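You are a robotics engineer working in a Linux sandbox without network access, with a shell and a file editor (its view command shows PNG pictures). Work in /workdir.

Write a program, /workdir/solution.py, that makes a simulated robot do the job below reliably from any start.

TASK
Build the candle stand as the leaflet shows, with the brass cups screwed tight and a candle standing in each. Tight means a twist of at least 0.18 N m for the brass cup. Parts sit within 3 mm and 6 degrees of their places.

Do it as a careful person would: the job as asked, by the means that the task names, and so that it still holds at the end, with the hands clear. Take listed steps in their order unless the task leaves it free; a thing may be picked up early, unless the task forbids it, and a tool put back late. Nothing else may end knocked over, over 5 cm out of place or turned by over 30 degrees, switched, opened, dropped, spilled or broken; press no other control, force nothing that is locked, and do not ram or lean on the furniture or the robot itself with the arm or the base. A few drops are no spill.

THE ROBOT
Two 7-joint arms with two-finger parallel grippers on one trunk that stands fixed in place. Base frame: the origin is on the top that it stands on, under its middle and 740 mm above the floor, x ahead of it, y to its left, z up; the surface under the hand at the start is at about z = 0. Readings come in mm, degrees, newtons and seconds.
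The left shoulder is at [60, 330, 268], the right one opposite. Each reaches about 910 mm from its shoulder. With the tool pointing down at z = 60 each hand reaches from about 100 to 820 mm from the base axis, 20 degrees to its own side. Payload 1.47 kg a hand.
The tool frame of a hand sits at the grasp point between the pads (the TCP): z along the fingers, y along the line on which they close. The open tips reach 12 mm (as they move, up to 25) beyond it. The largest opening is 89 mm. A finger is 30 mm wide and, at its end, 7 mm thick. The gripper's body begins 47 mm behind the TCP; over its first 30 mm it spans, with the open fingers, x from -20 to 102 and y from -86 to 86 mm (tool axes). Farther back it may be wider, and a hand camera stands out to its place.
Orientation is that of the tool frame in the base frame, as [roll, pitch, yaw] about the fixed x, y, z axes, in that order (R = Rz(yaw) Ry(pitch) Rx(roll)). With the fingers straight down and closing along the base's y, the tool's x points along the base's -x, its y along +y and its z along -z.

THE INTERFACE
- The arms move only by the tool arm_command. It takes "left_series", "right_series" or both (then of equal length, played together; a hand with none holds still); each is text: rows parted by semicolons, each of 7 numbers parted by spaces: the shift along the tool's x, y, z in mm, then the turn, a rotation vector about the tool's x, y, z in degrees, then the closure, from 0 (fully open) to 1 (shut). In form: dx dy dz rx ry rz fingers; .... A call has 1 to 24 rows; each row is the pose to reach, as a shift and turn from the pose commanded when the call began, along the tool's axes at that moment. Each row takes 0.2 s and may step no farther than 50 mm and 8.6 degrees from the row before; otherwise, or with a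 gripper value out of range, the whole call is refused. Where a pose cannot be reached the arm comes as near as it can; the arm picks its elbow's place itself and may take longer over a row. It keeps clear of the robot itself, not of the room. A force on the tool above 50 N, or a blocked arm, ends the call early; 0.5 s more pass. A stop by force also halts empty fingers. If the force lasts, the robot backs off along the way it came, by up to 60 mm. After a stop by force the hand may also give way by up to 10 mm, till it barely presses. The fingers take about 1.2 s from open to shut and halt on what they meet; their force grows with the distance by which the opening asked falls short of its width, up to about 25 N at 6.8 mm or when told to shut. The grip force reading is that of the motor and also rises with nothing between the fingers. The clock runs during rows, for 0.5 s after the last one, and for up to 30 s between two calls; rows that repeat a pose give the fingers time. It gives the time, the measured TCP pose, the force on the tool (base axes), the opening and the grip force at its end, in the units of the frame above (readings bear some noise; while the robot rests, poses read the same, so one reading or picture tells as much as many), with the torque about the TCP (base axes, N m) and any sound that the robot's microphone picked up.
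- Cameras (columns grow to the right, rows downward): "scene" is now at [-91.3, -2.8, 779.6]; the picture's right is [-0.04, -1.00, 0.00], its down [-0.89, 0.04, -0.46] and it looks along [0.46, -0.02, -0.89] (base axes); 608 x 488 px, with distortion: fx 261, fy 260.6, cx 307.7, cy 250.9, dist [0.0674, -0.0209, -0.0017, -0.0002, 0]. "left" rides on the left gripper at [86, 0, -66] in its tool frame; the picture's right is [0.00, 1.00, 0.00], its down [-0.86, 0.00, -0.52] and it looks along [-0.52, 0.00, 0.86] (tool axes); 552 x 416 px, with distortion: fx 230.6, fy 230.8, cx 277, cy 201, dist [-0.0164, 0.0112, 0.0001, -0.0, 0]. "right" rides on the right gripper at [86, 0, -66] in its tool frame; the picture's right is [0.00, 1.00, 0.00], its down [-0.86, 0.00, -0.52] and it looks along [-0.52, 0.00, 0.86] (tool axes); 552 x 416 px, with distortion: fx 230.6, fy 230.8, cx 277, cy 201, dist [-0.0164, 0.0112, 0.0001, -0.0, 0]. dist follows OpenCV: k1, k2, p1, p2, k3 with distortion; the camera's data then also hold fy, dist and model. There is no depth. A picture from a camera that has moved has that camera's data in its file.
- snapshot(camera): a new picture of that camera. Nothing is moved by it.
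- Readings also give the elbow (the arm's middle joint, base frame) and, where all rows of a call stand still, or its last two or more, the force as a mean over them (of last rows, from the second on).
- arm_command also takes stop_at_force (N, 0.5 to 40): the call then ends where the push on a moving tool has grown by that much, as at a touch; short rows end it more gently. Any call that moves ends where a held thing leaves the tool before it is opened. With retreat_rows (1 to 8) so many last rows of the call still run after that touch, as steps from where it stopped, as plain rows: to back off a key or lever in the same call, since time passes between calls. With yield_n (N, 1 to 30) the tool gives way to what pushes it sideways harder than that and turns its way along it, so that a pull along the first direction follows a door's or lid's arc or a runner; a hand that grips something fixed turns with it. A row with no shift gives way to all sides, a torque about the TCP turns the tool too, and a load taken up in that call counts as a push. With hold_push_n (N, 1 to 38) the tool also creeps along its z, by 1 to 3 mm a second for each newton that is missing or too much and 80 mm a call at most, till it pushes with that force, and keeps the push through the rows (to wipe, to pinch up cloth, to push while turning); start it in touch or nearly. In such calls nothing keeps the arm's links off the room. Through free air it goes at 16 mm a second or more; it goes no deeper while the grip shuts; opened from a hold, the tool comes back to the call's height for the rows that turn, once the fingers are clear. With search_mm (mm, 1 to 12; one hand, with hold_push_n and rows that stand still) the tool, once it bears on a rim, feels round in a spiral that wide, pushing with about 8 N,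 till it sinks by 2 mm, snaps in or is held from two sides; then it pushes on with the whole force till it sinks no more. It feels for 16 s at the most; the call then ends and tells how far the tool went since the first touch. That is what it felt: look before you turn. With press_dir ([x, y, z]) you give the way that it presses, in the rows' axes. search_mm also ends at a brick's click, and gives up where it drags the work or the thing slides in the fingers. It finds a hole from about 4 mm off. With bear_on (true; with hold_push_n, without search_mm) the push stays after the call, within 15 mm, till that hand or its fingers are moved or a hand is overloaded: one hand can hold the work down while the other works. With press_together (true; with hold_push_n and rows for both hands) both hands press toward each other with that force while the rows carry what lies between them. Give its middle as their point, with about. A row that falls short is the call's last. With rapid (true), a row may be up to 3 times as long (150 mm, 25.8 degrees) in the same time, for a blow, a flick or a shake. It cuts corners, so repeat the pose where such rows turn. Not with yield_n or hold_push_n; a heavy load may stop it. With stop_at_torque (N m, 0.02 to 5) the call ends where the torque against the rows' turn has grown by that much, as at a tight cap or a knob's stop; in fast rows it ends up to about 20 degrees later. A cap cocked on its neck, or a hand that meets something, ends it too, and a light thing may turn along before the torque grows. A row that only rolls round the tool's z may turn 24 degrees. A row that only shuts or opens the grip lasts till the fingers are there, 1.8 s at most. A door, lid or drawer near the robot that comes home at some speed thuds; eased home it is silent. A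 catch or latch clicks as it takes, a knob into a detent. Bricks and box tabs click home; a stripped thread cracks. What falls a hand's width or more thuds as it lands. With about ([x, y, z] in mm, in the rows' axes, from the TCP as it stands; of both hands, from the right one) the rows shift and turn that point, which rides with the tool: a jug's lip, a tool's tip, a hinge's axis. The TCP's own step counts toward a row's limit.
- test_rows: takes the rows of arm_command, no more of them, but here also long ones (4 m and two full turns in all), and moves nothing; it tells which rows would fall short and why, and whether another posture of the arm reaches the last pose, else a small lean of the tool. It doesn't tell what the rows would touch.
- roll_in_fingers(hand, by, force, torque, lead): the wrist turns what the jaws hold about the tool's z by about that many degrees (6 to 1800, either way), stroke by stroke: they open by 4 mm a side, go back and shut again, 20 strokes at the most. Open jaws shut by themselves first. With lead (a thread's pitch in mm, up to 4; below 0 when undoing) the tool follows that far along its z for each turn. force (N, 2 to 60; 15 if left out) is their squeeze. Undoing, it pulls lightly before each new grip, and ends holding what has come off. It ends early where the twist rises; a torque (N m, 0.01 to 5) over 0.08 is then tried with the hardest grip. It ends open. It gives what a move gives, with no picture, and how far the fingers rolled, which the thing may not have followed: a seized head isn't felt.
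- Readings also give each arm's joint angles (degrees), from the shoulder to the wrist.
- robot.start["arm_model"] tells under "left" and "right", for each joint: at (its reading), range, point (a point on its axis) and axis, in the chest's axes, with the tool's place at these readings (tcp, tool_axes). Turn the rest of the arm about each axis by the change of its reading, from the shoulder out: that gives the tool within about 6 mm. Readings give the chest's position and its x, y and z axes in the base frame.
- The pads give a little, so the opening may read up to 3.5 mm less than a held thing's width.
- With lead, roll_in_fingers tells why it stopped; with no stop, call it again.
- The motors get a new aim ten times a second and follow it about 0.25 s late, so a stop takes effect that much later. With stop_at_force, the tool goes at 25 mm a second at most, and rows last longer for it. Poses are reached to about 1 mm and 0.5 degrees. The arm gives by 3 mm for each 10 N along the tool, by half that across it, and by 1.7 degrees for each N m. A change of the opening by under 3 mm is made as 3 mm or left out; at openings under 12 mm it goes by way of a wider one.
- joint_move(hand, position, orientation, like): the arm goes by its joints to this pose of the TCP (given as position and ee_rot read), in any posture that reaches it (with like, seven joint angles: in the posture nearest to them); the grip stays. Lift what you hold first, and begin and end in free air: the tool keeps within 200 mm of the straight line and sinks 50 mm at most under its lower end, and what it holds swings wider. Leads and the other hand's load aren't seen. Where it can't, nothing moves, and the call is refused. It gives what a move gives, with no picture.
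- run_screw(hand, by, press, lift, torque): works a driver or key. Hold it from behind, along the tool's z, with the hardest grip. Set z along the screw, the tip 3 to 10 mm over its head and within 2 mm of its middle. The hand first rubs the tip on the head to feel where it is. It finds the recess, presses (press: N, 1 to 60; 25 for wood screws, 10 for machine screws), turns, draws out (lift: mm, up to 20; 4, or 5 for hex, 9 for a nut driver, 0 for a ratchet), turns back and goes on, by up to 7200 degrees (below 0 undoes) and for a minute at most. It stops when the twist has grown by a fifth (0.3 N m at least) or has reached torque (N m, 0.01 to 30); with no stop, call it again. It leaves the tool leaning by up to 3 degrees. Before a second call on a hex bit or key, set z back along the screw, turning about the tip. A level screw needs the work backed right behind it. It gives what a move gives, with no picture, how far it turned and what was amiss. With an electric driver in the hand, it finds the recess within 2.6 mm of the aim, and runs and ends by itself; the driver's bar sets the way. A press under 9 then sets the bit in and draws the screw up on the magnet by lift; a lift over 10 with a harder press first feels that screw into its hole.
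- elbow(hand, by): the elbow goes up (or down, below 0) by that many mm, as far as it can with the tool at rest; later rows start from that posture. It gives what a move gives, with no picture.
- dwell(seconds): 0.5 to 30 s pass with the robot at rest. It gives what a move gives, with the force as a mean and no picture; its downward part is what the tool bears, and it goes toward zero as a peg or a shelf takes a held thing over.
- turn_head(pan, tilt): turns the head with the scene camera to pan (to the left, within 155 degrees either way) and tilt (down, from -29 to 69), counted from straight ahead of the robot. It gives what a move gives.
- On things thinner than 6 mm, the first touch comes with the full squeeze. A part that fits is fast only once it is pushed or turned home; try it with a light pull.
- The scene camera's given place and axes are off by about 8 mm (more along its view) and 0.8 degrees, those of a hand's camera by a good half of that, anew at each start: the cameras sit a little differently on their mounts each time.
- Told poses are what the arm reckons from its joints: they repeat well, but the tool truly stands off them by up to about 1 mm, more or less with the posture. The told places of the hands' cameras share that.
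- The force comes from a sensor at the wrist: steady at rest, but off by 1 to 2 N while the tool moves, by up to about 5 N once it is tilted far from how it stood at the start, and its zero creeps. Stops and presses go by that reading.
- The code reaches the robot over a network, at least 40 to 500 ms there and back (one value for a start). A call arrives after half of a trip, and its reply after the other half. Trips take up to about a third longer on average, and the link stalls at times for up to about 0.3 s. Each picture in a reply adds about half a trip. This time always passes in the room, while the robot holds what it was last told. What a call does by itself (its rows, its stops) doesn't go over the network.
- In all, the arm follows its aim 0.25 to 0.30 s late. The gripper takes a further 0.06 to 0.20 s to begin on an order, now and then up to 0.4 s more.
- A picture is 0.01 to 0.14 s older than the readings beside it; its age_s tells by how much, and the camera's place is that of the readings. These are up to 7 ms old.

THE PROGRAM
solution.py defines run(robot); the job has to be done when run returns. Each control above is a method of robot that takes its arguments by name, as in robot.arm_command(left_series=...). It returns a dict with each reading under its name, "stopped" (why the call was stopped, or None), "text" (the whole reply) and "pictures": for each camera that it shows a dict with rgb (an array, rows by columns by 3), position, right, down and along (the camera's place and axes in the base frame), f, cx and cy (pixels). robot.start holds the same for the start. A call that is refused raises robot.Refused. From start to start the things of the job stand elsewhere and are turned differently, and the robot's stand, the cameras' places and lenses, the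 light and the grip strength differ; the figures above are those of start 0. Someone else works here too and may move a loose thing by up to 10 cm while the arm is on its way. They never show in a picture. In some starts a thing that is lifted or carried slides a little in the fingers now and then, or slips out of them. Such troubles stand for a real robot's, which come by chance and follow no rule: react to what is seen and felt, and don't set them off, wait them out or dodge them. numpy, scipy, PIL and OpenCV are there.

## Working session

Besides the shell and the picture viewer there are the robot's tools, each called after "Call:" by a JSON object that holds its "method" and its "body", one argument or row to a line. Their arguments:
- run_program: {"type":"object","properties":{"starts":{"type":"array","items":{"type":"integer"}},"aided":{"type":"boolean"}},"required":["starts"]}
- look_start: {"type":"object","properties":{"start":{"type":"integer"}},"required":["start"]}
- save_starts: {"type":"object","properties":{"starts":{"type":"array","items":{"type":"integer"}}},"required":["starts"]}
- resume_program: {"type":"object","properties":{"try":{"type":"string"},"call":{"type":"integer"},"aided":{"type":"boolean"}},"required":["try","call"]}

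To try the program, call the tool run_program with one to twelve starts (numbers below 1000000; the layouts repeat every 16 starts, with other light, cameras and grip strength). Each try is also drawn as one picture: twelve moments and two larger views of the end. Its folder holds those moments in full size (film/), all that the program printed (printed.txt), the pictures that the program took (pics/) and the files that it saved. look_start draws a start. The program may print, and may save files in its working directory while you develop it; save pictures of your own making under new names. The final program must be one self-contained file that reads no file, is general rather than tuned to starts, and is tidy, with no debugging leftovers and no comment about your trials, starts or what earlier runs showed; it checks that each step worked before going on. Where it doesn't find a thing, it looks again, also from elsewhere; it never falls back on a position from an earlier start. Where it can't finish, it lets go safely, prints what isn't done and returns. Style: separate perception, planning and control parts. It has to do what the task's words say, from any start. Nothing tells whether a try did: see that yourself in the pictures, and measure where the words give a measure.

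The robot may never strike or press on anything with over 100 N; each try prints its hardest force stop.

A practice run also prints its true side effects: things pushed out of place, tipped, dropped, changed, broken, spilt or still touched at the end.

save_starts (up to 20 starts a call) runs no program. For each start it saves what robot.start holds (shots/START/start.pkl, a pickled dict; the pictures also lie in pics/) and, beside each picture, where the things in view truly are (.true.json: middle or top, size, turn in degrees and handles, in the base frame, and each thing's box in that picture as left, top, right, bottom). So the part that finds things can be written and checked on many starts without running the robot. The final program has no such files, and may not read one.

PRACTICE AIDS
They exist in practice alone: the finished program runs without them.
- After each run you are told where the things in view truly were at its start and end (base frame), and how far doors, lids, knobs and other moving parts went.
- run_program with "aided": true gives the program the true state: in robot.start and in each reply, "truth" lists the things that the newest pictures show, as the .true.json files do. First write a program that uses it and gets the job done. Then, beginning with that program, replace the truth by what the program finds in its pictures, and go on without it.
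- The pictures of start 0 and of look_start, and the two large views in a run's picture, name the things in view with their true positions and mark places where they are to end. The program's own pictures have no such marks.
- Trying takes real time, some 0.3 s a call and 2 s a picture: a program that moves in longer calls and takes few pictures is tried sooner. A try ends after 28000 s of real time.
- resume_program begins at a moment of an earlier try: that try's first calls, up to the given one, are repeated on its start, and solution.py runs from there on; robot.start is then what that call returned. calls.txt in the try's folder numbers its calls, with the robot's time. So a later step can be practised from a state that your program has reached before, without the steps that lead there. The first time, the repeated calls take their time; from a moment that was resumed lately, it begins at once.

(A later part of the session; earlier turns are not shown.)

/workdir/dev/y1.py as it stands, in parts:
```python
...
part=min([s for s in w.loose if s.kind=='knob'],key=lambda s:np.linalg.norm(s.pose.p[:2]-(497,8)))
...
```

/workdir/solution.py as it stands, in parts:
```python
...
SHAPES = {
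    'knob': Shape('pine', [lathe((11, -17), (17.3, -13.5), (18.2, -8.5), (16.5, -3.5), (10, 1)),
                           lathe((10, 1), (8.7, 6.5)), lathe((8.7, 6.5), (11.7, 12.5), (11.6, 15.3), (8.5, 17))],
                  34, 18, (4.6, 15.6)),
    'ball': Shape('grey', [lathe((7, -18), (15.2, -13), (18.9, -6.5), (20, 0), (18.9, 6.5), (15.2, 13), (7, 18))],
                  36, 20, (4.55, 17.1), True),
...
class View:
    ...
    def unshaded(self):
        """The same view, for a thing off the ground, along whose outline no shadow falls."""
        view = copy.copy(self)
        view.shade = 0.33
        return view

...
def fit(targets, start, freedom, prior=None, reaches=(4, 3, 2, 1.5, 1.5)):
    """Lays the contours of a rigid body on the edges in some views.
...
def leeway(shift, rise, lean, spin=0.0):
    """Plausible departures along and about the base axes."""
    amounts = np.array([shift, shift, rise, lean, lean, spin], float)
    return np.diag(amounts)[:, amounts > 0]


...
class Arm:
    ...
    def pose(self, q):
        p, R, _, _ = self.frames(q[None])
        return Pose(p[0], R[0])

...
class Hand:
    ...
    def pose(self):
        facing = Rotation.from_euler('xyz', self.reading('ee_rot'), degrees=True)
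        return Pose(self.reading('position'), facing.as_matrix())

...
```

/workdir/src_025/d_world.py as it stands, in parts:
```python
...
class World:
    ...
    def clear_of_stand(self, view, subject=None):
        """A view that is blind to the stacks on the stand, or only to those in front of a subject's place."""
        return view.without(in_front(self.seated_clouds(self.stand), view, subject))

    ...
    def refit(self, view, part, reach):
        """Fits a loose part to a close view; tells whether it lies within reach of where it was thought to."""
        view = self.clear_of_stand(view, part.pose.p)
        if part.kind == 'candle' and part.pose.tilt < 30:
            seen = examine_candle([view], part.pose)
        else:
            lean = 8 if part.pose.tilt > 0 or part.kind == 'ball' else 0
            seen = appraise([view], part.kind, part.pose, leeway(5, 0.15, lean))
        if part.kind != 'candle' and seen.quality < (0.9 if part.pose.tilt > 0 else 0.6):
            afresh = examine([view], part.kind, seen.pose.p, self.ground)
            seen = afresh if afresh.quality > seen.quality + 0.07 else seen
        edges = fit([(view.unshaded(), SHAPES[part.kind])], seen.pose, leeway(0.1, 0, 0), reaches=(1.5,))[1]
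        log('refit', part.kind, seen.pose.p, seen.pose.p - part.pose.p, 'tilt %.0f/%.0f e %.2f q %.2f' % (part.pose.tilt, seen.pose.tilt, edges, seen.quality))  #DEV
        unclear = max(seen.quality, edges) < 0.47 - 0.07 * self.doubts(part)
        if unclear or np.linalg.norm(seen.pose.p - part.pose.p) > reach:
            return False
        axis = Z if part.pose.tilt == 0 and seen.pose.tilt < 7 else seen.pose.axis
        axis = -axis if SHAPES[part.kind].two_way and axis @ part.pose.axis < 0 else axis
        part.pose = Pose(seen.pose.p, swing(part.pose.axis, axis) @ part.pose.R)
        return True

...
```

```bash
cd /workdir && python3 - <<'EOF'
p='src/d_world.py'; s=open(p).read()
def rep(a,b):
    global s
    assert s.count(a)==1,a
    s=s.replace(a,b)
rep('''thought to."""
        view = self.clear_of_stand(view, part.pose.p)
''','''thought to."""
        def edges(sighting):
            return fit([(view.unshaded(), SHAPES[part.kind])], sighting.pose, leeway(0.1, 0, 0), reaches=(1.5,))[1]

        view = self.clear_of_stand(view, part.pose.p)
''')
rep('''seen = afresh if afresh.quality > seen.quality + 0.07 else seen
        edges = fit([(view.unshaded(), SHAPES[part.kind])], seen.pose, leeway(0.1, 0, 0), reaches=(1.5,))[1]
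''','''seen = afresh if afresh.quality > seen.quality + 0.07 and edges(afresh) > edges(seen) else seen
''')
rep("seen.pose.tilt, edges, seen.quality))","seen.pose.tilt, edges(seen), seen.quality))")
rep("max(seen.quality, edges) <","max(seen.quality, edges(seen)) <")
open(p,'w').write(s)
EOF
python3 dev/build.py final && diff dev/final_025.py solution.py; awk 'length>120' solution.py | wc -l; python3 dev/y1.py | grep from | awk '{print $1,$2,$(NF-2),$NF}'
```

```text
2399 lines
1036a1037,1039
>         def edges(sighting):
>             return fit([(view.unshaded(), SHAPES[part.kind])], sighting.pose, leeway(0.1, 0, 0), reaches=(1.5,))[1]
> 
1045,1047c1048,1049
<             seen = afresh if afresh.quality > seen.quality + 0.07 else seen
<         edges = fit([(view.unshaded(), SHAPES[part.kind])], seen.pose, leeway(0.1, 0, 0), reaches=(1.5,))[1]
<         unclear = max(seen.quality, edges) < 0.47 - 0.07 * self.doubts(part)
---
>             seen = afresh if afresh.quality > seen.quality + 0.07 and edges(afresh) > edges(seen) else seen
>         unclear = max(seen.quality, edges(seen)) < 0.47 - 0.07 * self.doubts(part)
0
58 left True T0
61 left True T0
127 right True T0
133 left True T0
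135 left True T0
142 right True T0
148 left True T0
150 left True T0
157 right True T0
162 left True T0
165 left True T0
```

Call:
{"method": "run_program", "body": {
  "starts": [205,207,208,210,211,212,213,214,217,218,219,220]
}}

```text
start 205: the program ran to its end; ended at 722 s after 472 calls; force stops 0; side effects: none; picture: runs/026_start205/film.png
truly, at the start (base frame, mm): candle stand base middle [238.0, -37.0, 83.0], turned 66.0 degrees; pine knob middle [497.0, 8.0, 26.0], turned 0.0 degrees; white ball middle [381.0, -44.0, 27.0], turned -83.0 degrees; pine knob middle [340.0, 355.0, 26.0], turned 129.0 degrees; grey disc middle [223.0, -398.0, 19.0], turned -30.0 degrees; white ball middle [359.0, -337.0, 27.0], turned 8.0 degrees; grey disc middle [55.0, 85.0, 10.0], turned -100.0 degrees; pine knob middle [255.0, 256.0, 26.0], turned 168.0 degrees; white ball middle [297.0, -422.0, 27.0], turned 77.0 degrees; red candle middle [509.0, -254.0, 68.0], turned -90.0 degrees; red candle middle [509.0, -314.0, 68.0], turned -90.0 degrees; red candle middle [510.0, -374.0, 68.0], turned -90.0 degrees; brass cup middle [450.0, -131.0, 27.0], turned -40.0 degrees; brass cup middle [541.0, -107.0, 27.0], turned -156.0 degrees; brass cup middle [535.0, 72.0, 27.0], turned 136.0 degrees; candle stand work board middle [389.0, -24.0, 15.0], turned -90.0 degrees
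truly, at the end (base frame, mm): candle stand base middle [239.0, -40.0, 83.0], turned 88.0 degrees; pine knob middle [237.0, -140.0, 54.0], turned -9.0 degrees; white ball middle [236.0, -140.0, 89.0], turned -113.0 degrees; pine knob middle [242.0, 60.0, 54.0], turned 82.0 degrees; grey disc middle [239.0, -40.0, 137.0], turned 42.0 degrees; white ball middle [242.0, 60.0, 89.0], turned 64.0 degrees; grey disc middle [239.0, -40.0, 81.0], turned -84.0 degrees; pine knob middle [239.0, -39.0, 54.0], turned 112.0 degrees; white ball middle [239.0, -39.0, 109.0], turned 150.0 degrees; red candle middle [242.0, 60.0, 178.0], turned -76.0 degrees; red candle middle [239.0, -39.0, 218.0], turned -32.0 degrees; red candle middle [236.0, -139.0, 178.0], turned -1.0 degrees; brass cup middle [236.0, -140.0, 125.0], turned -80.0 degrees; brass cup middle [239.0, -40.0, 165.0], turned 79.0 degrees; brass cup middle [242.0, 60.0, 125.0], turned -152.0 degrees
The cup on the outer rod was tightened with 0.34 N m.
The cup on the outer rod was tightened with 0.31 N m.
The cup on the middle rod was tightened with 0.27 N m.
The candle stand is built.

start 207: the program ran to its end; ended at 681 s after 429 calls; force stops 0; side effects: none; picture: runs/026_start207/film.png
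truly, at the start (base frame, mm): candle stand base middle [316.0, -26.0, 83.0], turned -90.0 degrees; pine knob middle [513.0, -100.0, 26.0], turned -8.0 degrees; white ball middle [475.0, -189.0, 27.0], turned 174.0 degrees; pine knob middle [368.0, 317.0, 26.0], turned -164.0 degrees; grey disc middle [218.0, -339.0, 19.0], turned 41.0 degrees; white ball middle [561.0, -419.0, 27.0], turned -85.0 degrees; grey disc middle [313.0, 195.0, 19.0], turned 3.0 degrees; pine knob middle [154.0, 220.0, 17.0], turned 42.0 degrees; white ball middle [130.0, -87.0, 18.0], turned 23.0 degrees; red candle middle [507.0, -254.0, 68.0], turned -90.0 degrees; red candle middle [507.0, -314.0, 68.0], turned -90.0 degrees; red candle middle [507.0, -374.0, 68.0], turned -90.0 degrees; brass cup middle [496.0, 50.0, 27.0], turned -142.0 degrees; brass cup middle [397.0, 12.0, 27.0], turned -147.0 degrees; brass cup middle [444.0, -56.0, 27.0], turned 44.0 degrees; candle stand work board middle [387.0, -24.0, 15.0], turned -90.0 degrees
truly, at the end (base frame, mm): candle stand base middle [317.0, -27.0, 83.0], turned -90.0 degrees; pine knob middle [318.0, -127.0, 54.0], turned -34.0 degrees; white ball middle [317.0, 73.0, 89.0], turned -96.0 degrees; pine knob middle [317.0, 72.0, 54.0], turned 149.0 degrees; grey disc middle [317.0, -27.0, 137.0], turned 81.0 degrees; white ball middle [317.0, -26.0, 109.0], turned 36.0 degrees; grey disc middle [317.0, -27.0, 81.0], turned -12.0 degrees; pine knob middle [318.0, -27.0, 54.0], turned 27.0 degrees; white ball middle [318.0, -127.0, 89.0], turned 21.0 degrees; red candle middle [317.0, -127.0, 178.0], turned -15.0 degrees; red candle middle [318.0, -27.0, 218.0], turned -45.0 degrees; red candle middle [317.0, 73.0, 178.0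], turned 15.0 degrees; brass cup middle [318.0, -127.0, 125.0], turned -175.0 degrees; brass cup middle [317.0, -27.0, 165.0], turned -108.0 degrees; brass cup middle [317.0, 73.0, 125.0], turned 29.0 degrees
The cup on the outer rod was tightened with 0.36 N m.
The cup on the outer rod was tightened with 0.30 N m.
The cup on the middle rod was tightened with 0.31 N m.
The candle stand is built.

start 208: the program ran to its end; ended at 692 s after 454 calls; force stops 0; side effects: none; picture: runs/026_start208/film.png
truly, at the start (base frame, mm): candle stand base middle [306.0, 33.0, 83.0], turned -90.0 degrees; pine knob middle [441.0, 206.0, 26.0], turned 90.0 degrees; white ball middle [445.0, -123.0, 27.0], turned -44.0 degrees; pine knob middle [375.0, 378.0, 26.0], turned -29.0 degrees; grey disc middle [204.0, -231.0, 16.0], turned -90.0 degrees; white ball middle [375.0, -365.0, 27.0], turned 177.0 degrees; grey disc middle [279.0, 242.0, 19.0], turned 176.0 degrees; pine knob middle [163.0, -64.0, 17.0], turned 148.0 degrees; white ball middle [112.0, 86.0, 19.0], turned -120.0 degrees; red candle middle [509.0, -198.0, 68.0], turned -90.0 degrees; red candle middle [508.0, -258.0, 68.0], turned -90.0 degrees; red candle middle [508.0, -318.0, 68.0], turned -90.0 degrees; brass cup middle [423.0, 137.0, 27.0], turned 108.0 degrees; brass cup middle [485.0, 97.0, 27.0], turned 8.0 degrees; brass cup middle [513.0, 185.0, 27.0], turned -174.0 degrees; candle stand work board middle [391.0, 33.0, 15.0], turned -90.0 degrees
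truly, at the end (base frame, mm): candle stand base middle [308.0, 31.0, 83.0], turned -91.0 degrees; pine knob middle [306.0, -68.0, 54.0], turned 79.0 degrees; white ball middle [306.0, -68.0, 89.0], turned -15.0 degrees; pine knob middle [307.0, 31.0, 54.0], turned -78.0 degrees; grey disc middle [307.0, 31.0, 137.0], turned -137.0 degrees; white ball middle [309.0, 131.0, 89.0], turned -123.0 degrees; grey disc middle [308.0, 31.0, 81.0], turned 163.0 degrees; pine knob middle [309.0, 131.0, 54.0], turned 170.0 degrees; white ball middle [307.0, 31.0, 109.0], turned -136.0 degrees; red candle middle [307.0, -69.0, 178.0], turned -91.0 degrees; red candle middle [307.0, 31.0, 218.0], turned -46.0 degrees; red candle middle [309.0, 131.0, 178.0], turned -76.0 degrees; brass cup middle [306.0, -69.0, 125.0], turned 61.0 degrees; brass cup middle [309.0, 131.0, 125.0], turned -25.0 degrees; brass cup middle [308.0, 31.0, 165.0], turned -180.0 degrees
The cup on the outer rod was tightened with 0.30 N m.
The cup on the outer rod was tightened with 0.32 N m.
The cup on the middle rod was tightened with 0.34 N m.
The candle stand is built.

start 210: the program ran to its end; ended at 731 s after 445 calls; force stops 0; side effects: none; picture: runs/026_start210/film.png
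truly, at the start (base frame, mm): candle stand base middle [302.0, -74.0, 83.0], turned -90.0 degrees; pine knob middle [396.0, 72.0, 26.0], turned 129.0 degrees; white ball middle [543.0, -94.0, 27.0], turned -160.0 degrees; pine knob middle [376.0, 189.0, 26.0], turned -16.0 degrees; grey disc middle [200.0, -61.0, 15.0], turned -112.0 degrees; white ball middle [352.0, -410.0, 27.0], turned 30.0 degrees; grey disc middle [304.0, 304.0, 19.0], turned -115.0 degrees; pine knob middle [248.0, 158.0, 26.0], turned -179.0 degrees; white ball middle [95.0, -244.0, 18.0], turned -172.0 degrees; red candle middle [507.0, -304.0, 68.0], turned -90.0 degrees; red candle middle [507.0, -364.0, 68.0], turned -90.0 degrees; red candle middle [507.0, -424.0, 68.0], turned -90.0 degrees; brass cup middle [504.0, -256.0, 27.0], turned 73.0 degrees; brass cup middle [510.0, 63.0, 27.0], turned 64.0 degrees; brass cup middle [434.0, -59.0, 27.0], turned 28.0 degrees; candle stand work board middle [387.0, -74.0, 15.0], turned -90.0 degrees
truly, at the end (base frame, mm): candle stand base middle [303.0, -74.0, 83.0], turned -90.0 degrees; pine knob middle [303.0, -175.0, 54.0], turned 97.0 degrees; white ball middle [302.0, 25.0, 89.0], turned 81.0 degrees; pine knob middle [303.0, 26.0, 54.0], turned -51.0 degrees; grey disc middle [303.0, -75.0, 81.0], turned -167.0 degrees; white ball middle [303.0, -175.0, 89.0], turned 71.0 degrees; grey disc middle [303.0, -75.0, 137.0], turned -168.0 degrees; pine knob middle [303.0, -75.0, 54.0], turned 164.0 degrees; white ball middle [303.0, -74.0, 109.0], turned 153.0 degrees; red candle middle [303.0, -174.0, 178.0], turned -15.0 degrees; red candle middle [303.0, -75.0, 218.0], turned -45.0 degrees; red candle middle [303.0, 26.0,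 178.0], turned 26.0 degrees; brass cup middle [303.0, -74.0, 165.0], turned 40.0 degrees; brass cup middle [303.0, 26.0, 125.0], turned 63.0 degrees; brass cup middle [303.0, -174.0, 125.0], turned -4.0 degrees
The cup on the outer rod was tightened with 0.30 N m.
The cup on the outer rod was tightened with 0.32 N m.
The cup on the middle rod was tightened with 0.28 N m.
The candle stand is built.

start 211: the program ran to its end; ended at 694 s after 450 calls; force stops 0; side effects: none; picture: runs/026_start211/film.png
truly, at the start (base frame, mm): candle stand base middle [305.0, -105.0, 83.0], turned -7.0 degrees; pine knob middle [349.0, 187.0, 26.0], turned -61.0 degrees; white ball middle [473.0, -203.0, 27.0], turned 13.0 degrees; pine knob middle [375.0, 292.0, 26.0], turned 51.0 degrees; grey disc middle [205.0, -354.0, 17.0], turned 61.0 degrees; white ball middle [419.0, -403.0, 27.0], turned 9.0 degrees; grey disc middle [204.0, 47.0, 16.0], turned -61.0 degrees; pine knob middle [100.0, 43.0, 17.0], turned 153.0 degrees; white ball middle [303.0, -370.0, 27.0], turned -163.0 degrees; red candle middle [507.0, -254.0, 68.0], turned -90.0 degrees; red candle middle [507.0, -314.0, 68.0], turned -90.0 degrees; red candle middle [507.0, -374.0, 68.0], turned -90.0 degrees; brass cup middle [487.0, 115.0, 27.0], turned -167.0 degrees; brass cup middle [377.0, -212.0, 27.0], turned -111.0 degrees; brass cup middle [507.0, -84.0, 27.0], turned -128.0 degrees; candle stand work board middle [387.0, -24.0, 15.0], turned -90.0 degrees
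truly, at the end (base frame, mm): candle stand base middle [305.0, -106.0, 83.0], turned -8.0 degrees; pine knob middle [404.0, -120.0, 54.0], turned -82.0 degrees; white ball middle [305.0, -106.0, 109.0], turned -23.0 degrees; pine knob middle [206.0, -92.0, 54.0], turned -18.0 degrees; grey disc middle [306.0, -106.0, 137.0], turned 91.0 degrees; white ball middle [405.0, -120.0, 89.0], turned -10.0 degrees; grey disc middle [306.0, -106.0, 81.0], turned -25.0 degrees; pine knob middle [306.0, -106.0, 54.0], turned 145.0 degrees; white ball middle [206.0, -92.0, 89.0], turned -93.0 degrees; red candle middle [305.0, -106.0, 218.0], turned -69.0 degrees; red candle middle [206.0, -92.0, 178.0], turned 7.0 degrees; red candle middle [404.0, -120.0, 178.0], turned -15.0 degrees; brass cup middle [404.0, -120.0, 125.0], turned 155.0 degrees; brass cup middle [206.0, -92.0, 125.0], turned -107.0 degrees; brass cup middle [305.0, -106.0, 165.0], turned -152.0 degrees
The cup on the outer rod was tightened with 0.32 N m.
The cup on the outer rod was tightened with 0.41 N m.
The cup on the middle rod was tightened with 0.31 N m.
The candle stand is built.

start 212: the program ran to its end; ended at 777 s after 431 calls; force stops 0; side effects: none; picture: runs/026_start212/film.png
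truly, at the start (base frame, mm): candle stand base middle [302.0, -124.0, 83.0], turned -90.0 degrees; pine knob middle [473.0, 27.0, 26.0], turned -50.0 degrees; white ball middle [433.0, -261.0, 27.0], turned -116.0 degrees; pine knob middle [483.0, 142.0, 26.0], turned 79.0 degrees; grey disc middle [120.0, -132.0, 10.0], turned 68.0 degrees; white ball middle [440.0, -396.0, 27.0], turned 11.0 degrees; grey disc middle [241.0, 252.0, 19.0], turned -176.0 degrees; pine knob middle [196.0, -92.0, 20.0], turned -117.0 degrees; white ball middle [305.0, -519.0, 27.0], turned -44.0 degrees; red candle middle [507.0, -354.0, 68.0], turned -90.0 degrees; red candle middle [507.0, -414.0, 68.0], turned -90.0 degrees; red candle middle [507.0, -474.0, 68.0], turned -90.0 degrees; brass cup middle [499.0, -108.0, 27.0], turned -100.0 degrees; brass cup middle [439.0, -45.0, 27.0], turned 81.0 degrees; brass cup middle [549.0, -246.0, 27.0], turned -98.0 degrees; candle stand work board middle [387.0, -124.0, 15.0], turned -90.0 degrees
truly, at the end (base frame, mm): candle stand base middle [303.0, -123.0, 83.0], turned -90.0 degrees; pine knob middle [303.0, -24.0, 54.0], turned -57.0 degrees; white ball middle [303.0, -224.0, 89.0], turned -103.0 degrees; pine knob middle [303.0, -224.0, 54.0], turned 45.0 degrees; grey disc middle [302.0, -123.0, 81.0], turned 44.0 degrees; white ball middle [303.0, -123.0, 109.0], turned -152.0 degrees; grey disc middle [303.0, -123.0, 137.0], turned 155.0 degrees; pine knob middle [303.0, -123.0, 54.0], turned -26.0 degrees; white ball middle [303.0, -24.0, 89.0], turned 45.0 degrees; red candle middle [302.0, -223.0, 178.0], turned -30.0 degrees; red candle middle [303.0, -123.0, 218.0], turned -30.0 degrees; red candle middle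 [303.0, -24.0, 178.0], turned 0.0 degrees; brass cup middle [303.0, -23.0, 125.0], turned -114.0 degrees; brass cup middle [303.0, -223.0, 125.0], turned 51.0 degrees; brass cup middle [303.0, -123.0, 165.0], turned 86.0 degrees
The cup on the outer rod was tightened with 0.30 N m.
The cup on the outer rod was tightened with 0.31 N m.
The cup on the middle rod was tightened with 0.30 N m.
The candle stand is built.

start 213: the program ran to its end; ended at 768 s after 498 calls; force stops 0; side effects: none; picture: runs/026_start213/film.png
truly, at the start (base frame, mm): candle stand base middle [238.0, -5.0, 83.0], turned 112.0 degrees; pine knob middle [463.0, 176.0, 26.0], turned 7.0 degrees; white ball middle [458.0, -23.0, 27.0], turned 157.0 degrees; pine knob middle [419.0, 277.0, 26.0], turned -102.0 degrees; grey disc middle [249.0, -292.0, 19.0], turned 61.0 degrees; white ball middle [552.0, -458.0, 27.0], turned 71.0 degrees; grey disc middle [144.0, 210.0, 10.0], turned -8.0 degrees; pine knob middle [200.0, 319.0, 21.0], turned 65.0 degrees; white ball middle [263.0, -417.0, 27.0], turned 162.0 degrees; red candle middle [507.0, -254.0, 68.0], turned -90.0 degrees; red candle middle [507.0, -314.0, 68.0], turned -90.0 degrees; red candle middle [507.0, -374.0, 68.0], turned -90.0 degrees; brass cup middle [526.0, -170.0, 27.0], turned -134.0 degrees; brass cup middle [482.0, 50.0, 27.0], turned -139.0 degrees; brass cup middle [530.0, -18.0, 27.0], turned -159.0 degrees; candle stand work board middle [387.0, -24.0, 15.0], turned -90.0 degrees
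truly, at the end (base frame, mm): candle stand base middle [240.0, -5.0, 83.0], turned 94.0 degrees; pine knob middle [247.0, -105.0, 54.0], turned -47.0 degrees; white ball middle [247.0, -105.0, 89.0], turned 132.0 degrees; pine knob middle [234.0, 94.0, 54.0], turned -140.0 degrees; grey disc middle [241.0, -5.0, 81.0], turned 105.0 degrees; white ball middle [234.0, 94.0, 89.0], turned 150.0 degrees; grey disc middle [240.0, -5.0, 137.0], turned 24.0 degrees; pine knob middle [241.0, -6.0, 54.0], turned 111.0 degrees; white ball middle [240.0, -5.0, 109.0], turned -116.0 degrees; red candle middle [234.0, 94.0, 178.0], turned -71.0 degrees; red candle middle [240.0, -6.0, 218.0], turned -26.0 degrees; red candle middle [247.0, -105.0, 178.0], turned 4.0 degrees; brass cup middle [240.0, -5.0, 165.0], turned -148.0 degrees; brass cup middle [247.0, -105.0, 125.0], turned 163.0 degrees; brass cup middle [233.0, 94.0, 125.0], turned 113.0 degrees
The cup on the outer rod was tightened with 0.35 N m.
The cup on the outer rod was tightened with 0.38 N m.
The cup on the middle rod was tightened with 0.32 N m.
The candle stand is built.

start 214: the program ran to its end; ended at 878 s after 454 calls; force stops 0; side effects: none; picture: runs/026_start214/film.png
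truly, at the start (base frame, mm): candle stand base middle [194.0, 23.0, 81.0], turned 66.0 degrees; pine knob middle [472.0, 65.0, 26.0], turned 88.0 degrees; white ball middle [536.0, -90.0, 27.0], turned 100.0 degrees; pine knob middle [420.0, 270.0, 26.0], turned 24.0 degrees; grey disc middle [273.0, -359.0, 19.0], turned 105.0 degrees; white ball middle [476.0, -448.0, 27.0], turned -41.0 degrees; grey disc middle [300.0, 329.0, 19.0], turned 35.0 degrees; pine knob middle [223.0, 268.0, 26.0], turned 28.0 degrees; white ball middle [142.0, -199.0, 18.0], turned -170.0 degrees; red candle middle [514.0, -249.0, 68.0], turned -90.0 degrees; red candle middle [514.0, -309.0, 68.0], turned -90.0 degrees; red candle middle [515.0, -369.0, 68.0], turned -90.0 degrees; brass cup middle [416.0, 140.0, 27.0], turned -118.0 degrees; brass cup middle [393.0, -219.0, 27.0], turned 133.0 degrees; brass cup middle [525.0, -152.0, 27.0], turned 162.0 degrees; candle stand work board middle [392.0, -20.0, 15.0], turned -90.0 degrees
truly, at the end (base frame, mm): candle stand base middle [224.0, 24.0, 83.0], turned 89.0 degrees; pine knob middle [223.0, -75.0, 54.0], turned 33.0 degrees; white ball middle [225.0, 124.0, 89.0], turned -168.0 degrees; pine knob middle [224.0, 124.0, 54.0], turned -13.0 degrees; grey disc middle [224.0, 25.0, 137.0], turned 166.0 degrees; white ball middle [222.0, -75.0, 89.0], turned -5.0 degrees; grey disc middle [223.0, 24.0, 81.0], turned -26.0 degrees; pine knob middle [224.0, 24.0, 54.0], turned -26.0 degrees; white ball middle [224.0, 24.0, 109.0], turned 162.0 degrees; red candle middle [223.0, -75.0, 178.0], turned -65.0 degrees; red candle middle [223.0, 24.0, 218.0], turned -30.0 degrees; red candle middle [224.0, 124.0, 178.0],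 turned 29.0 degrees; brass cup middle [225.0, 124.0, 125.0], turned -118.0 degrees; brass cup middle [223.0, -76.0, 125.0], turned 162.0 degrees; brass cup middle [224.0, 24.0, 165.0], turned -22.0 degrees
The cup on the outer rod was tightened with 0.30 N m.
The cup on the outer rod was tightened with 0.24 N m.
The cup on the middle rod was tightened with 0.32 N m.
The candle stand is built.

start 217: the program ran to its end; ended at 512 s after 238 calls; force stops 0; side effects: none; picture: runs/026_start217/film.png
truly, at the start (base frame, mm): candle stand base middle [167.0, -23.0, 83.0], turned 110.0 degrees; pine knob middle [324.0, -20.0, 26.0], turned -158.0 degrees; white ball middle [337.0, -229.0, 27.0], turned 60.0 degrees; pine knob middle [306.0, 312.0, 26.0], turned -172.0 degrees; grey disc middle [232.0, -450.0, 19.0], turned 84.0 degrees; white ball middle [600.0, -303.0, 19.0], turned -90.0 degrees; grey disc middle [195.0, 291.0, 19.0], turned -36.0 degrees; pine knob middle [43.0, 233.0, 17.0], turned -5.0 degrees; red candle middle [454.0, -275.0, 68.0], turned -90.0 degrees; red candle middle [454.0, -335.0, 68.0], turned -90.0 degrees; red candle middle [454.0, -395.0, 68.0], turned -90.0 degrees; brass cup middle [484.0, -53.0, 27.0], turned -10.0 degrees; brass cup middle [440.0, 40.0, 27.0], turned -173.0 degrees; brass cup middle [442.0, -173.0, 27.0], turned -113.0 degrees; candle stand work board middle [335.0, -44.0, 15.0], turned -90.0 degrees; candle stand leaflet middle [632.0, -24.0, 133.0], turned -90.0 degrees
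truly, at the end (base frame, mm): candle stand base middle [179.0, -23.0, 83.0], turned 91.0 degrees; pine knob middle [181.0, -123.0, 54.0], turned -177.0 degrees; white ball middle [337.0, -229.0, 27.0], turned 60.0 degrees; pine knob middle [177.0, 76.0, 54.0], turned 122.0 degrees; grey disc middle [232.0, -450.0, 19.0], turned 84.0 degrees; white ball middle [600.0, -303.0, 19.0], turned -90.0 degrees; grey disc middle [195.0, 291.0, 19.0], turned -36.0 degrees; pine knob middle [43.0, 233.0, 17.0], turned -5.0 degrees; white ball middle [165.0, -419.0, 27.0], turned -73.0 degrees; red candle middle [454.0, -275.0, 68.0], turned -90.0 degrees; red candle middle [454.0, -335.0, 68.0], turned -90.0 degrees; red candle middle [454.0, -395.0, 68.0], turned -90.0 degrees; brass cup middle [484.0, -53.0, 27.0], turned -10.0 degrees; brass cup middle [440.0, 40.0, 27.0], turned -173.0 degrees; brass cup middle [442.0, -173.0, 27.0], turned -113.0 degrees
Giving up: no knob was found that a hand can take.
Not done: the knob on the middle rod.
Not done: the ball on the outer rod.
Not done: the ball on the outer rod.
Not done: the disc on the middle rod.
Not done: the ball on the middle rod.
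Not done: the disc on the middle rod.
Not done: the cup on the outer rod.
Not done: the cup on the outer rod.
Not done: the cup on the middle rod.
Not done: the candle on the outer rod.
Not done: the candle on the outer rod.
Not done: the candle on the middle rod.

start 218: the program ran to its end; ended at 4 s after 1 calls; force stops 0; side effects: none; picture: runs/026_start218/film.png
truly, at the start (base frame, mm): candle stand base middle [194.0, 25.0, 82.0], turned 138.0 degrees; pine knob middle [429.0, 17.0, 26.0], turned 177.0 degrees; white ball middle [404.0, -93.0, 27.0], turned 139.0 degrees; pine knob middle [497.0, 221.0, 26.0], turned -103.0 degrees; grey disc middle [300.0, -378.0, 19.0], turned 95.0 degrees; white ball middle [427.0, -322.0, 27.0], turned 72.0 degrees; grey disc middle [93.0, 211.0, 10.0], turned 89.0 degrees; white ball middle [152.0, -178.0, 18.0], turned -14.0 degrees; red candle middle [507.0, -254.0, 68.0], turned -90.0 degrees; red candle middle [507.0, -314.0, 68.0], turned -90.0 degrees; red candle middle [507.0, -374.0, 68.0], turned -90.0 degrees; brass cup middle [489.0, 17.0, 27.0], turned 107.0 degrees; brass cup middle [509.0, 149.0, 27.0], turned 61.0 degrees; brass cup middle [519.0, -97.0, 27.0], turned -156.0 degrees; candle stand work board middle [387.0, -24.0, 15.0], turned -90.0 degrees; candle stand leaflet middle [684.0, -36.0, 133.0], turned -90.0 degrees
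truly, at the end (base frame, mm): candle stand base middle [194.0, 25.0, 82.0], turned 138.0 degrees; pine knob middle [429.0, 17.0, 26.0], turned 177.0 degrees; white ball middle [404.0, -93.0, 27.0], turned 139.0 degrees; pine knob middle [497.0, 221.0, 26.0], turned -103.0 degrees; grey disc middle [300.0, -378.0, 19.0], turned 95.0 degrees; white ball middle [427.0, -322.0, 27.0], turned 72.0 degrees; grey disc middle [93.0, 211.0, 10.0], turned 89.0 degrees; white ball middle [152.0, -178.0, 18.0], turned -14.0 degrees; red candle middle [507.0, -254.0, 68.0], turned -90.0 degrees; red candle middle [507.0, -314.0, 68.0], turned -90.0 degrees; red candle middle [507.0, -374.0, 68.0], turned -90.0 degrees; brass cup middle [489.0, 17.0, 27.0], turned 107.0 degrees; brass cup middle [509.0, 149.0, 27.0], turned 61.0 degrees; brass cup middle [519.0, -97.0, 27.0], turned -156.0 degrees
Giving up: the left arm has no free way to its resting place.
Not done: clearing the hands, as the left arm has no free way to its resting place.
Not done: the knob on the outer rod.
Not done: the knob on the outer rod.
Not done: the knob on the middle rod.
Not done: the ball on the outer rod.
Not done: the ball on the outer rod.
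Not done: the disc on the middle rod.
Not done: the ball on the middle rod.
Not done: the disc on the middle rod.
Not done: the cup on the outer rod.
Not done: the cup on the outer rod.
Not done: the cup on the middle rod.
Not done: the candle on the outer rod.
Not done: the candle on the outer rod.
Not done: the candle on the middle rod.

start 219: the program ran to its end; ended at 767 s after 507 calls; force stops 0; side effects: none; picture: runs/026_start219/film.png
truly, at the start (base frame, mm): candle stand base middle [324.0, -166.0, 83.0], turned 79.0 degrees; pine knob middle [457.0, 35.0, 26.0], turned 116.0 degrees; white ball middle [475.0, -90.0, 27.0], turned -83.0 degrees; pine knob middle [429.0, 201.0, 26.0], turned 131.0 degrees; grey disc middle [131.0, -137.0, 10.0], turned 9.0 degrees; white ball middle [419.0, -371.0, 27.0], turned -19.0 degrees; grey disc middle [161.0, 28.0, 10.0], turned 50.0 degrees; pine knob middle [82.0, 119.0, 17.0], turned -28.0 degrees; white ball middle [176.0, -340.0, 19.0], turned 138.0 degrees; red candle middle [507.0, -254.0, 68.0], turned -90.0 degrees; red candle middle [507.0, -314.0, 68.0], turned -90.0 degrees; red candle middle [507.0, -374.0, 68.0], turned -90.0 degrees; brass cup middle [406.0, 108.0, 27.0], turned 12.0 degrees; brass cup middle [546.0, 55.0, 27.0], turned -69.0 degrees; brass cup middle [526.0, -167.0, 27.0], turned -173.0 degrees; candle stand work board middle [387.0, -24.0, 15.0], turned -90.0 degrees
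truly, at the end (base frame, mm): candle stand base middle [322.0, -164.0, 83.0], turned 77.0 degrees; pine knob middle [299.0, -261.0, 54.0], turned 89.0 degrees; white ball middle [299.0, -261.0, 89.0], turned -95.0 degrees; pine knob middle [344.0, -66.0, 54.0], turned 87.0 degrees; grey disc middle [322.0, -164.0, 137.0], turned -36.0 degrees; white ball middle [345.0, -67.0, 89.0], turned 74.0 degrees; grey disc middle [322.0, -163.0, 81.0], turned 3.0 degrees; pine knob middle [322.0, -163.0, 54.0], turned -9.0 degrees; white ball middle [322.0, -164.0, 109.0], turned -166.0 degrees; red candle middle [299.0, -261.0, 178.0], turned -111.0 degrees; red candle middle [322.0, -164.0, 218.0], turned -59.0 degrees; red candle middle [344.0, -67.0, 178.0], turned 2.0 degrees; brass cup middle [299.0, -261.0, 125.0], turned -39.0 degrees; brass cup middle [322.0, -164.0, 165.0], turned 158.0 degrees; brass cup middle [345.0, -67.0, 125.0], turned 82.0 degrees
The cup on the outer rod was tightened with 0.29 N m.
The cup on the outer rod was tightened with 0.29 N m.
The cup on the middle rod was tightened with 0.32 N m.
The candle stand is built.

start 220: the program ran to its end; ended at 698 s after 449 calls; force stops 0; side effects: none; picture: runs/026_start220/film.png
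truly, at the start (base frame, mm): candle stand base middle [268.0, 49.0, 83.0], turned 70.0 degrees; pine knob middle [406.0, 212.0, 26.0], turned -54.0 degrees; white ball middle [502.0, -103.0, 27.0], turned 44.0 degrees; pine knob middle [422.0, 327.0, 26.0], turned 106.0 degrees; grey disc middle [265.0, -305.0, 19.0], turned -170.0 degrees; white ball middle [406.0, -222.0, 27.0], turned 70.0 degrees; grey disc middle [227.0, 411.0, 19.0], turned -14.0 degrees; pine knob middle [151.0, 251.0, 17.0], turned 120.0 degrees; white ball middle [88.0, -51.0, 18.0], turned -67.0 degrees; red candle middle [512.0, -196.0, 68.0], turned -90.0 degrees; red candle middle [512.0, -256.0, 68.0], turned -90.0 degrees; red candle middle [513.0, -316.0, 68.0], turned -90.0 degrees; brass cup middle [421.0, -65.0, 27.0], turned -89.0 degrees; brass cup middle [473.0, 165.0, 27.0], turned -19.0 degrees; brass cup middle [491.0, 8.0, 27.0], turned 40.0 degrees; candle stand work board middle [391.0, 33.0, 15.0], turned -90.0 degrees
truly, at the end (base frame, mm): candle stand base middle [270.0, 48.0, 83.0], turned 70.0 degrees; pine knob middle [304.0, 142.0, 54.0], turned -68.0 degrees; white ball middle [236.0, -45.0, 89.0], turned 24.0 degrees; pine knob middle [235.0, -45.0, 54.0], turned 46.0 degrees; grey disc middle [270.0, 48.0, 81.0], turned -119.0 degrees; white ball middle [304.0, 142.0, 89.0], turned 95.0 degrees; grey disc middle [269.0, 49.0, 137.0], turned -92.0 degrees; pine knob middle [269.0, 48.0, 54.0], turned 129.0 degrees; white ball middle [269.0, 48.0, 109.0], turned -50.0 degrees; red candle middle [235.0, -45.0, 178.0], turned -80.0 degrees; red candle middle [269.0, 49.0, 218.0], turned -50.0 degrees; red candle middle [304.0, 142.0, 178.0], turned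 -65.0 degrees; brass cup middle [270.0, 48.0, 165.0], turned -113.0 degrees; brass cup middle [304.0, 142.0, 125.0], turned -39.0 degrees; brass cup middle [235.0, -45.0, 125.0], turned 3.0 degrees
The cup on the outer rod was tightened with 0.35 N m.
The cup on the outer rod was tightened with 0.30 N m.
The cup on the middle rod was tightened with 0.31 N m.
The candle stand is built.
```

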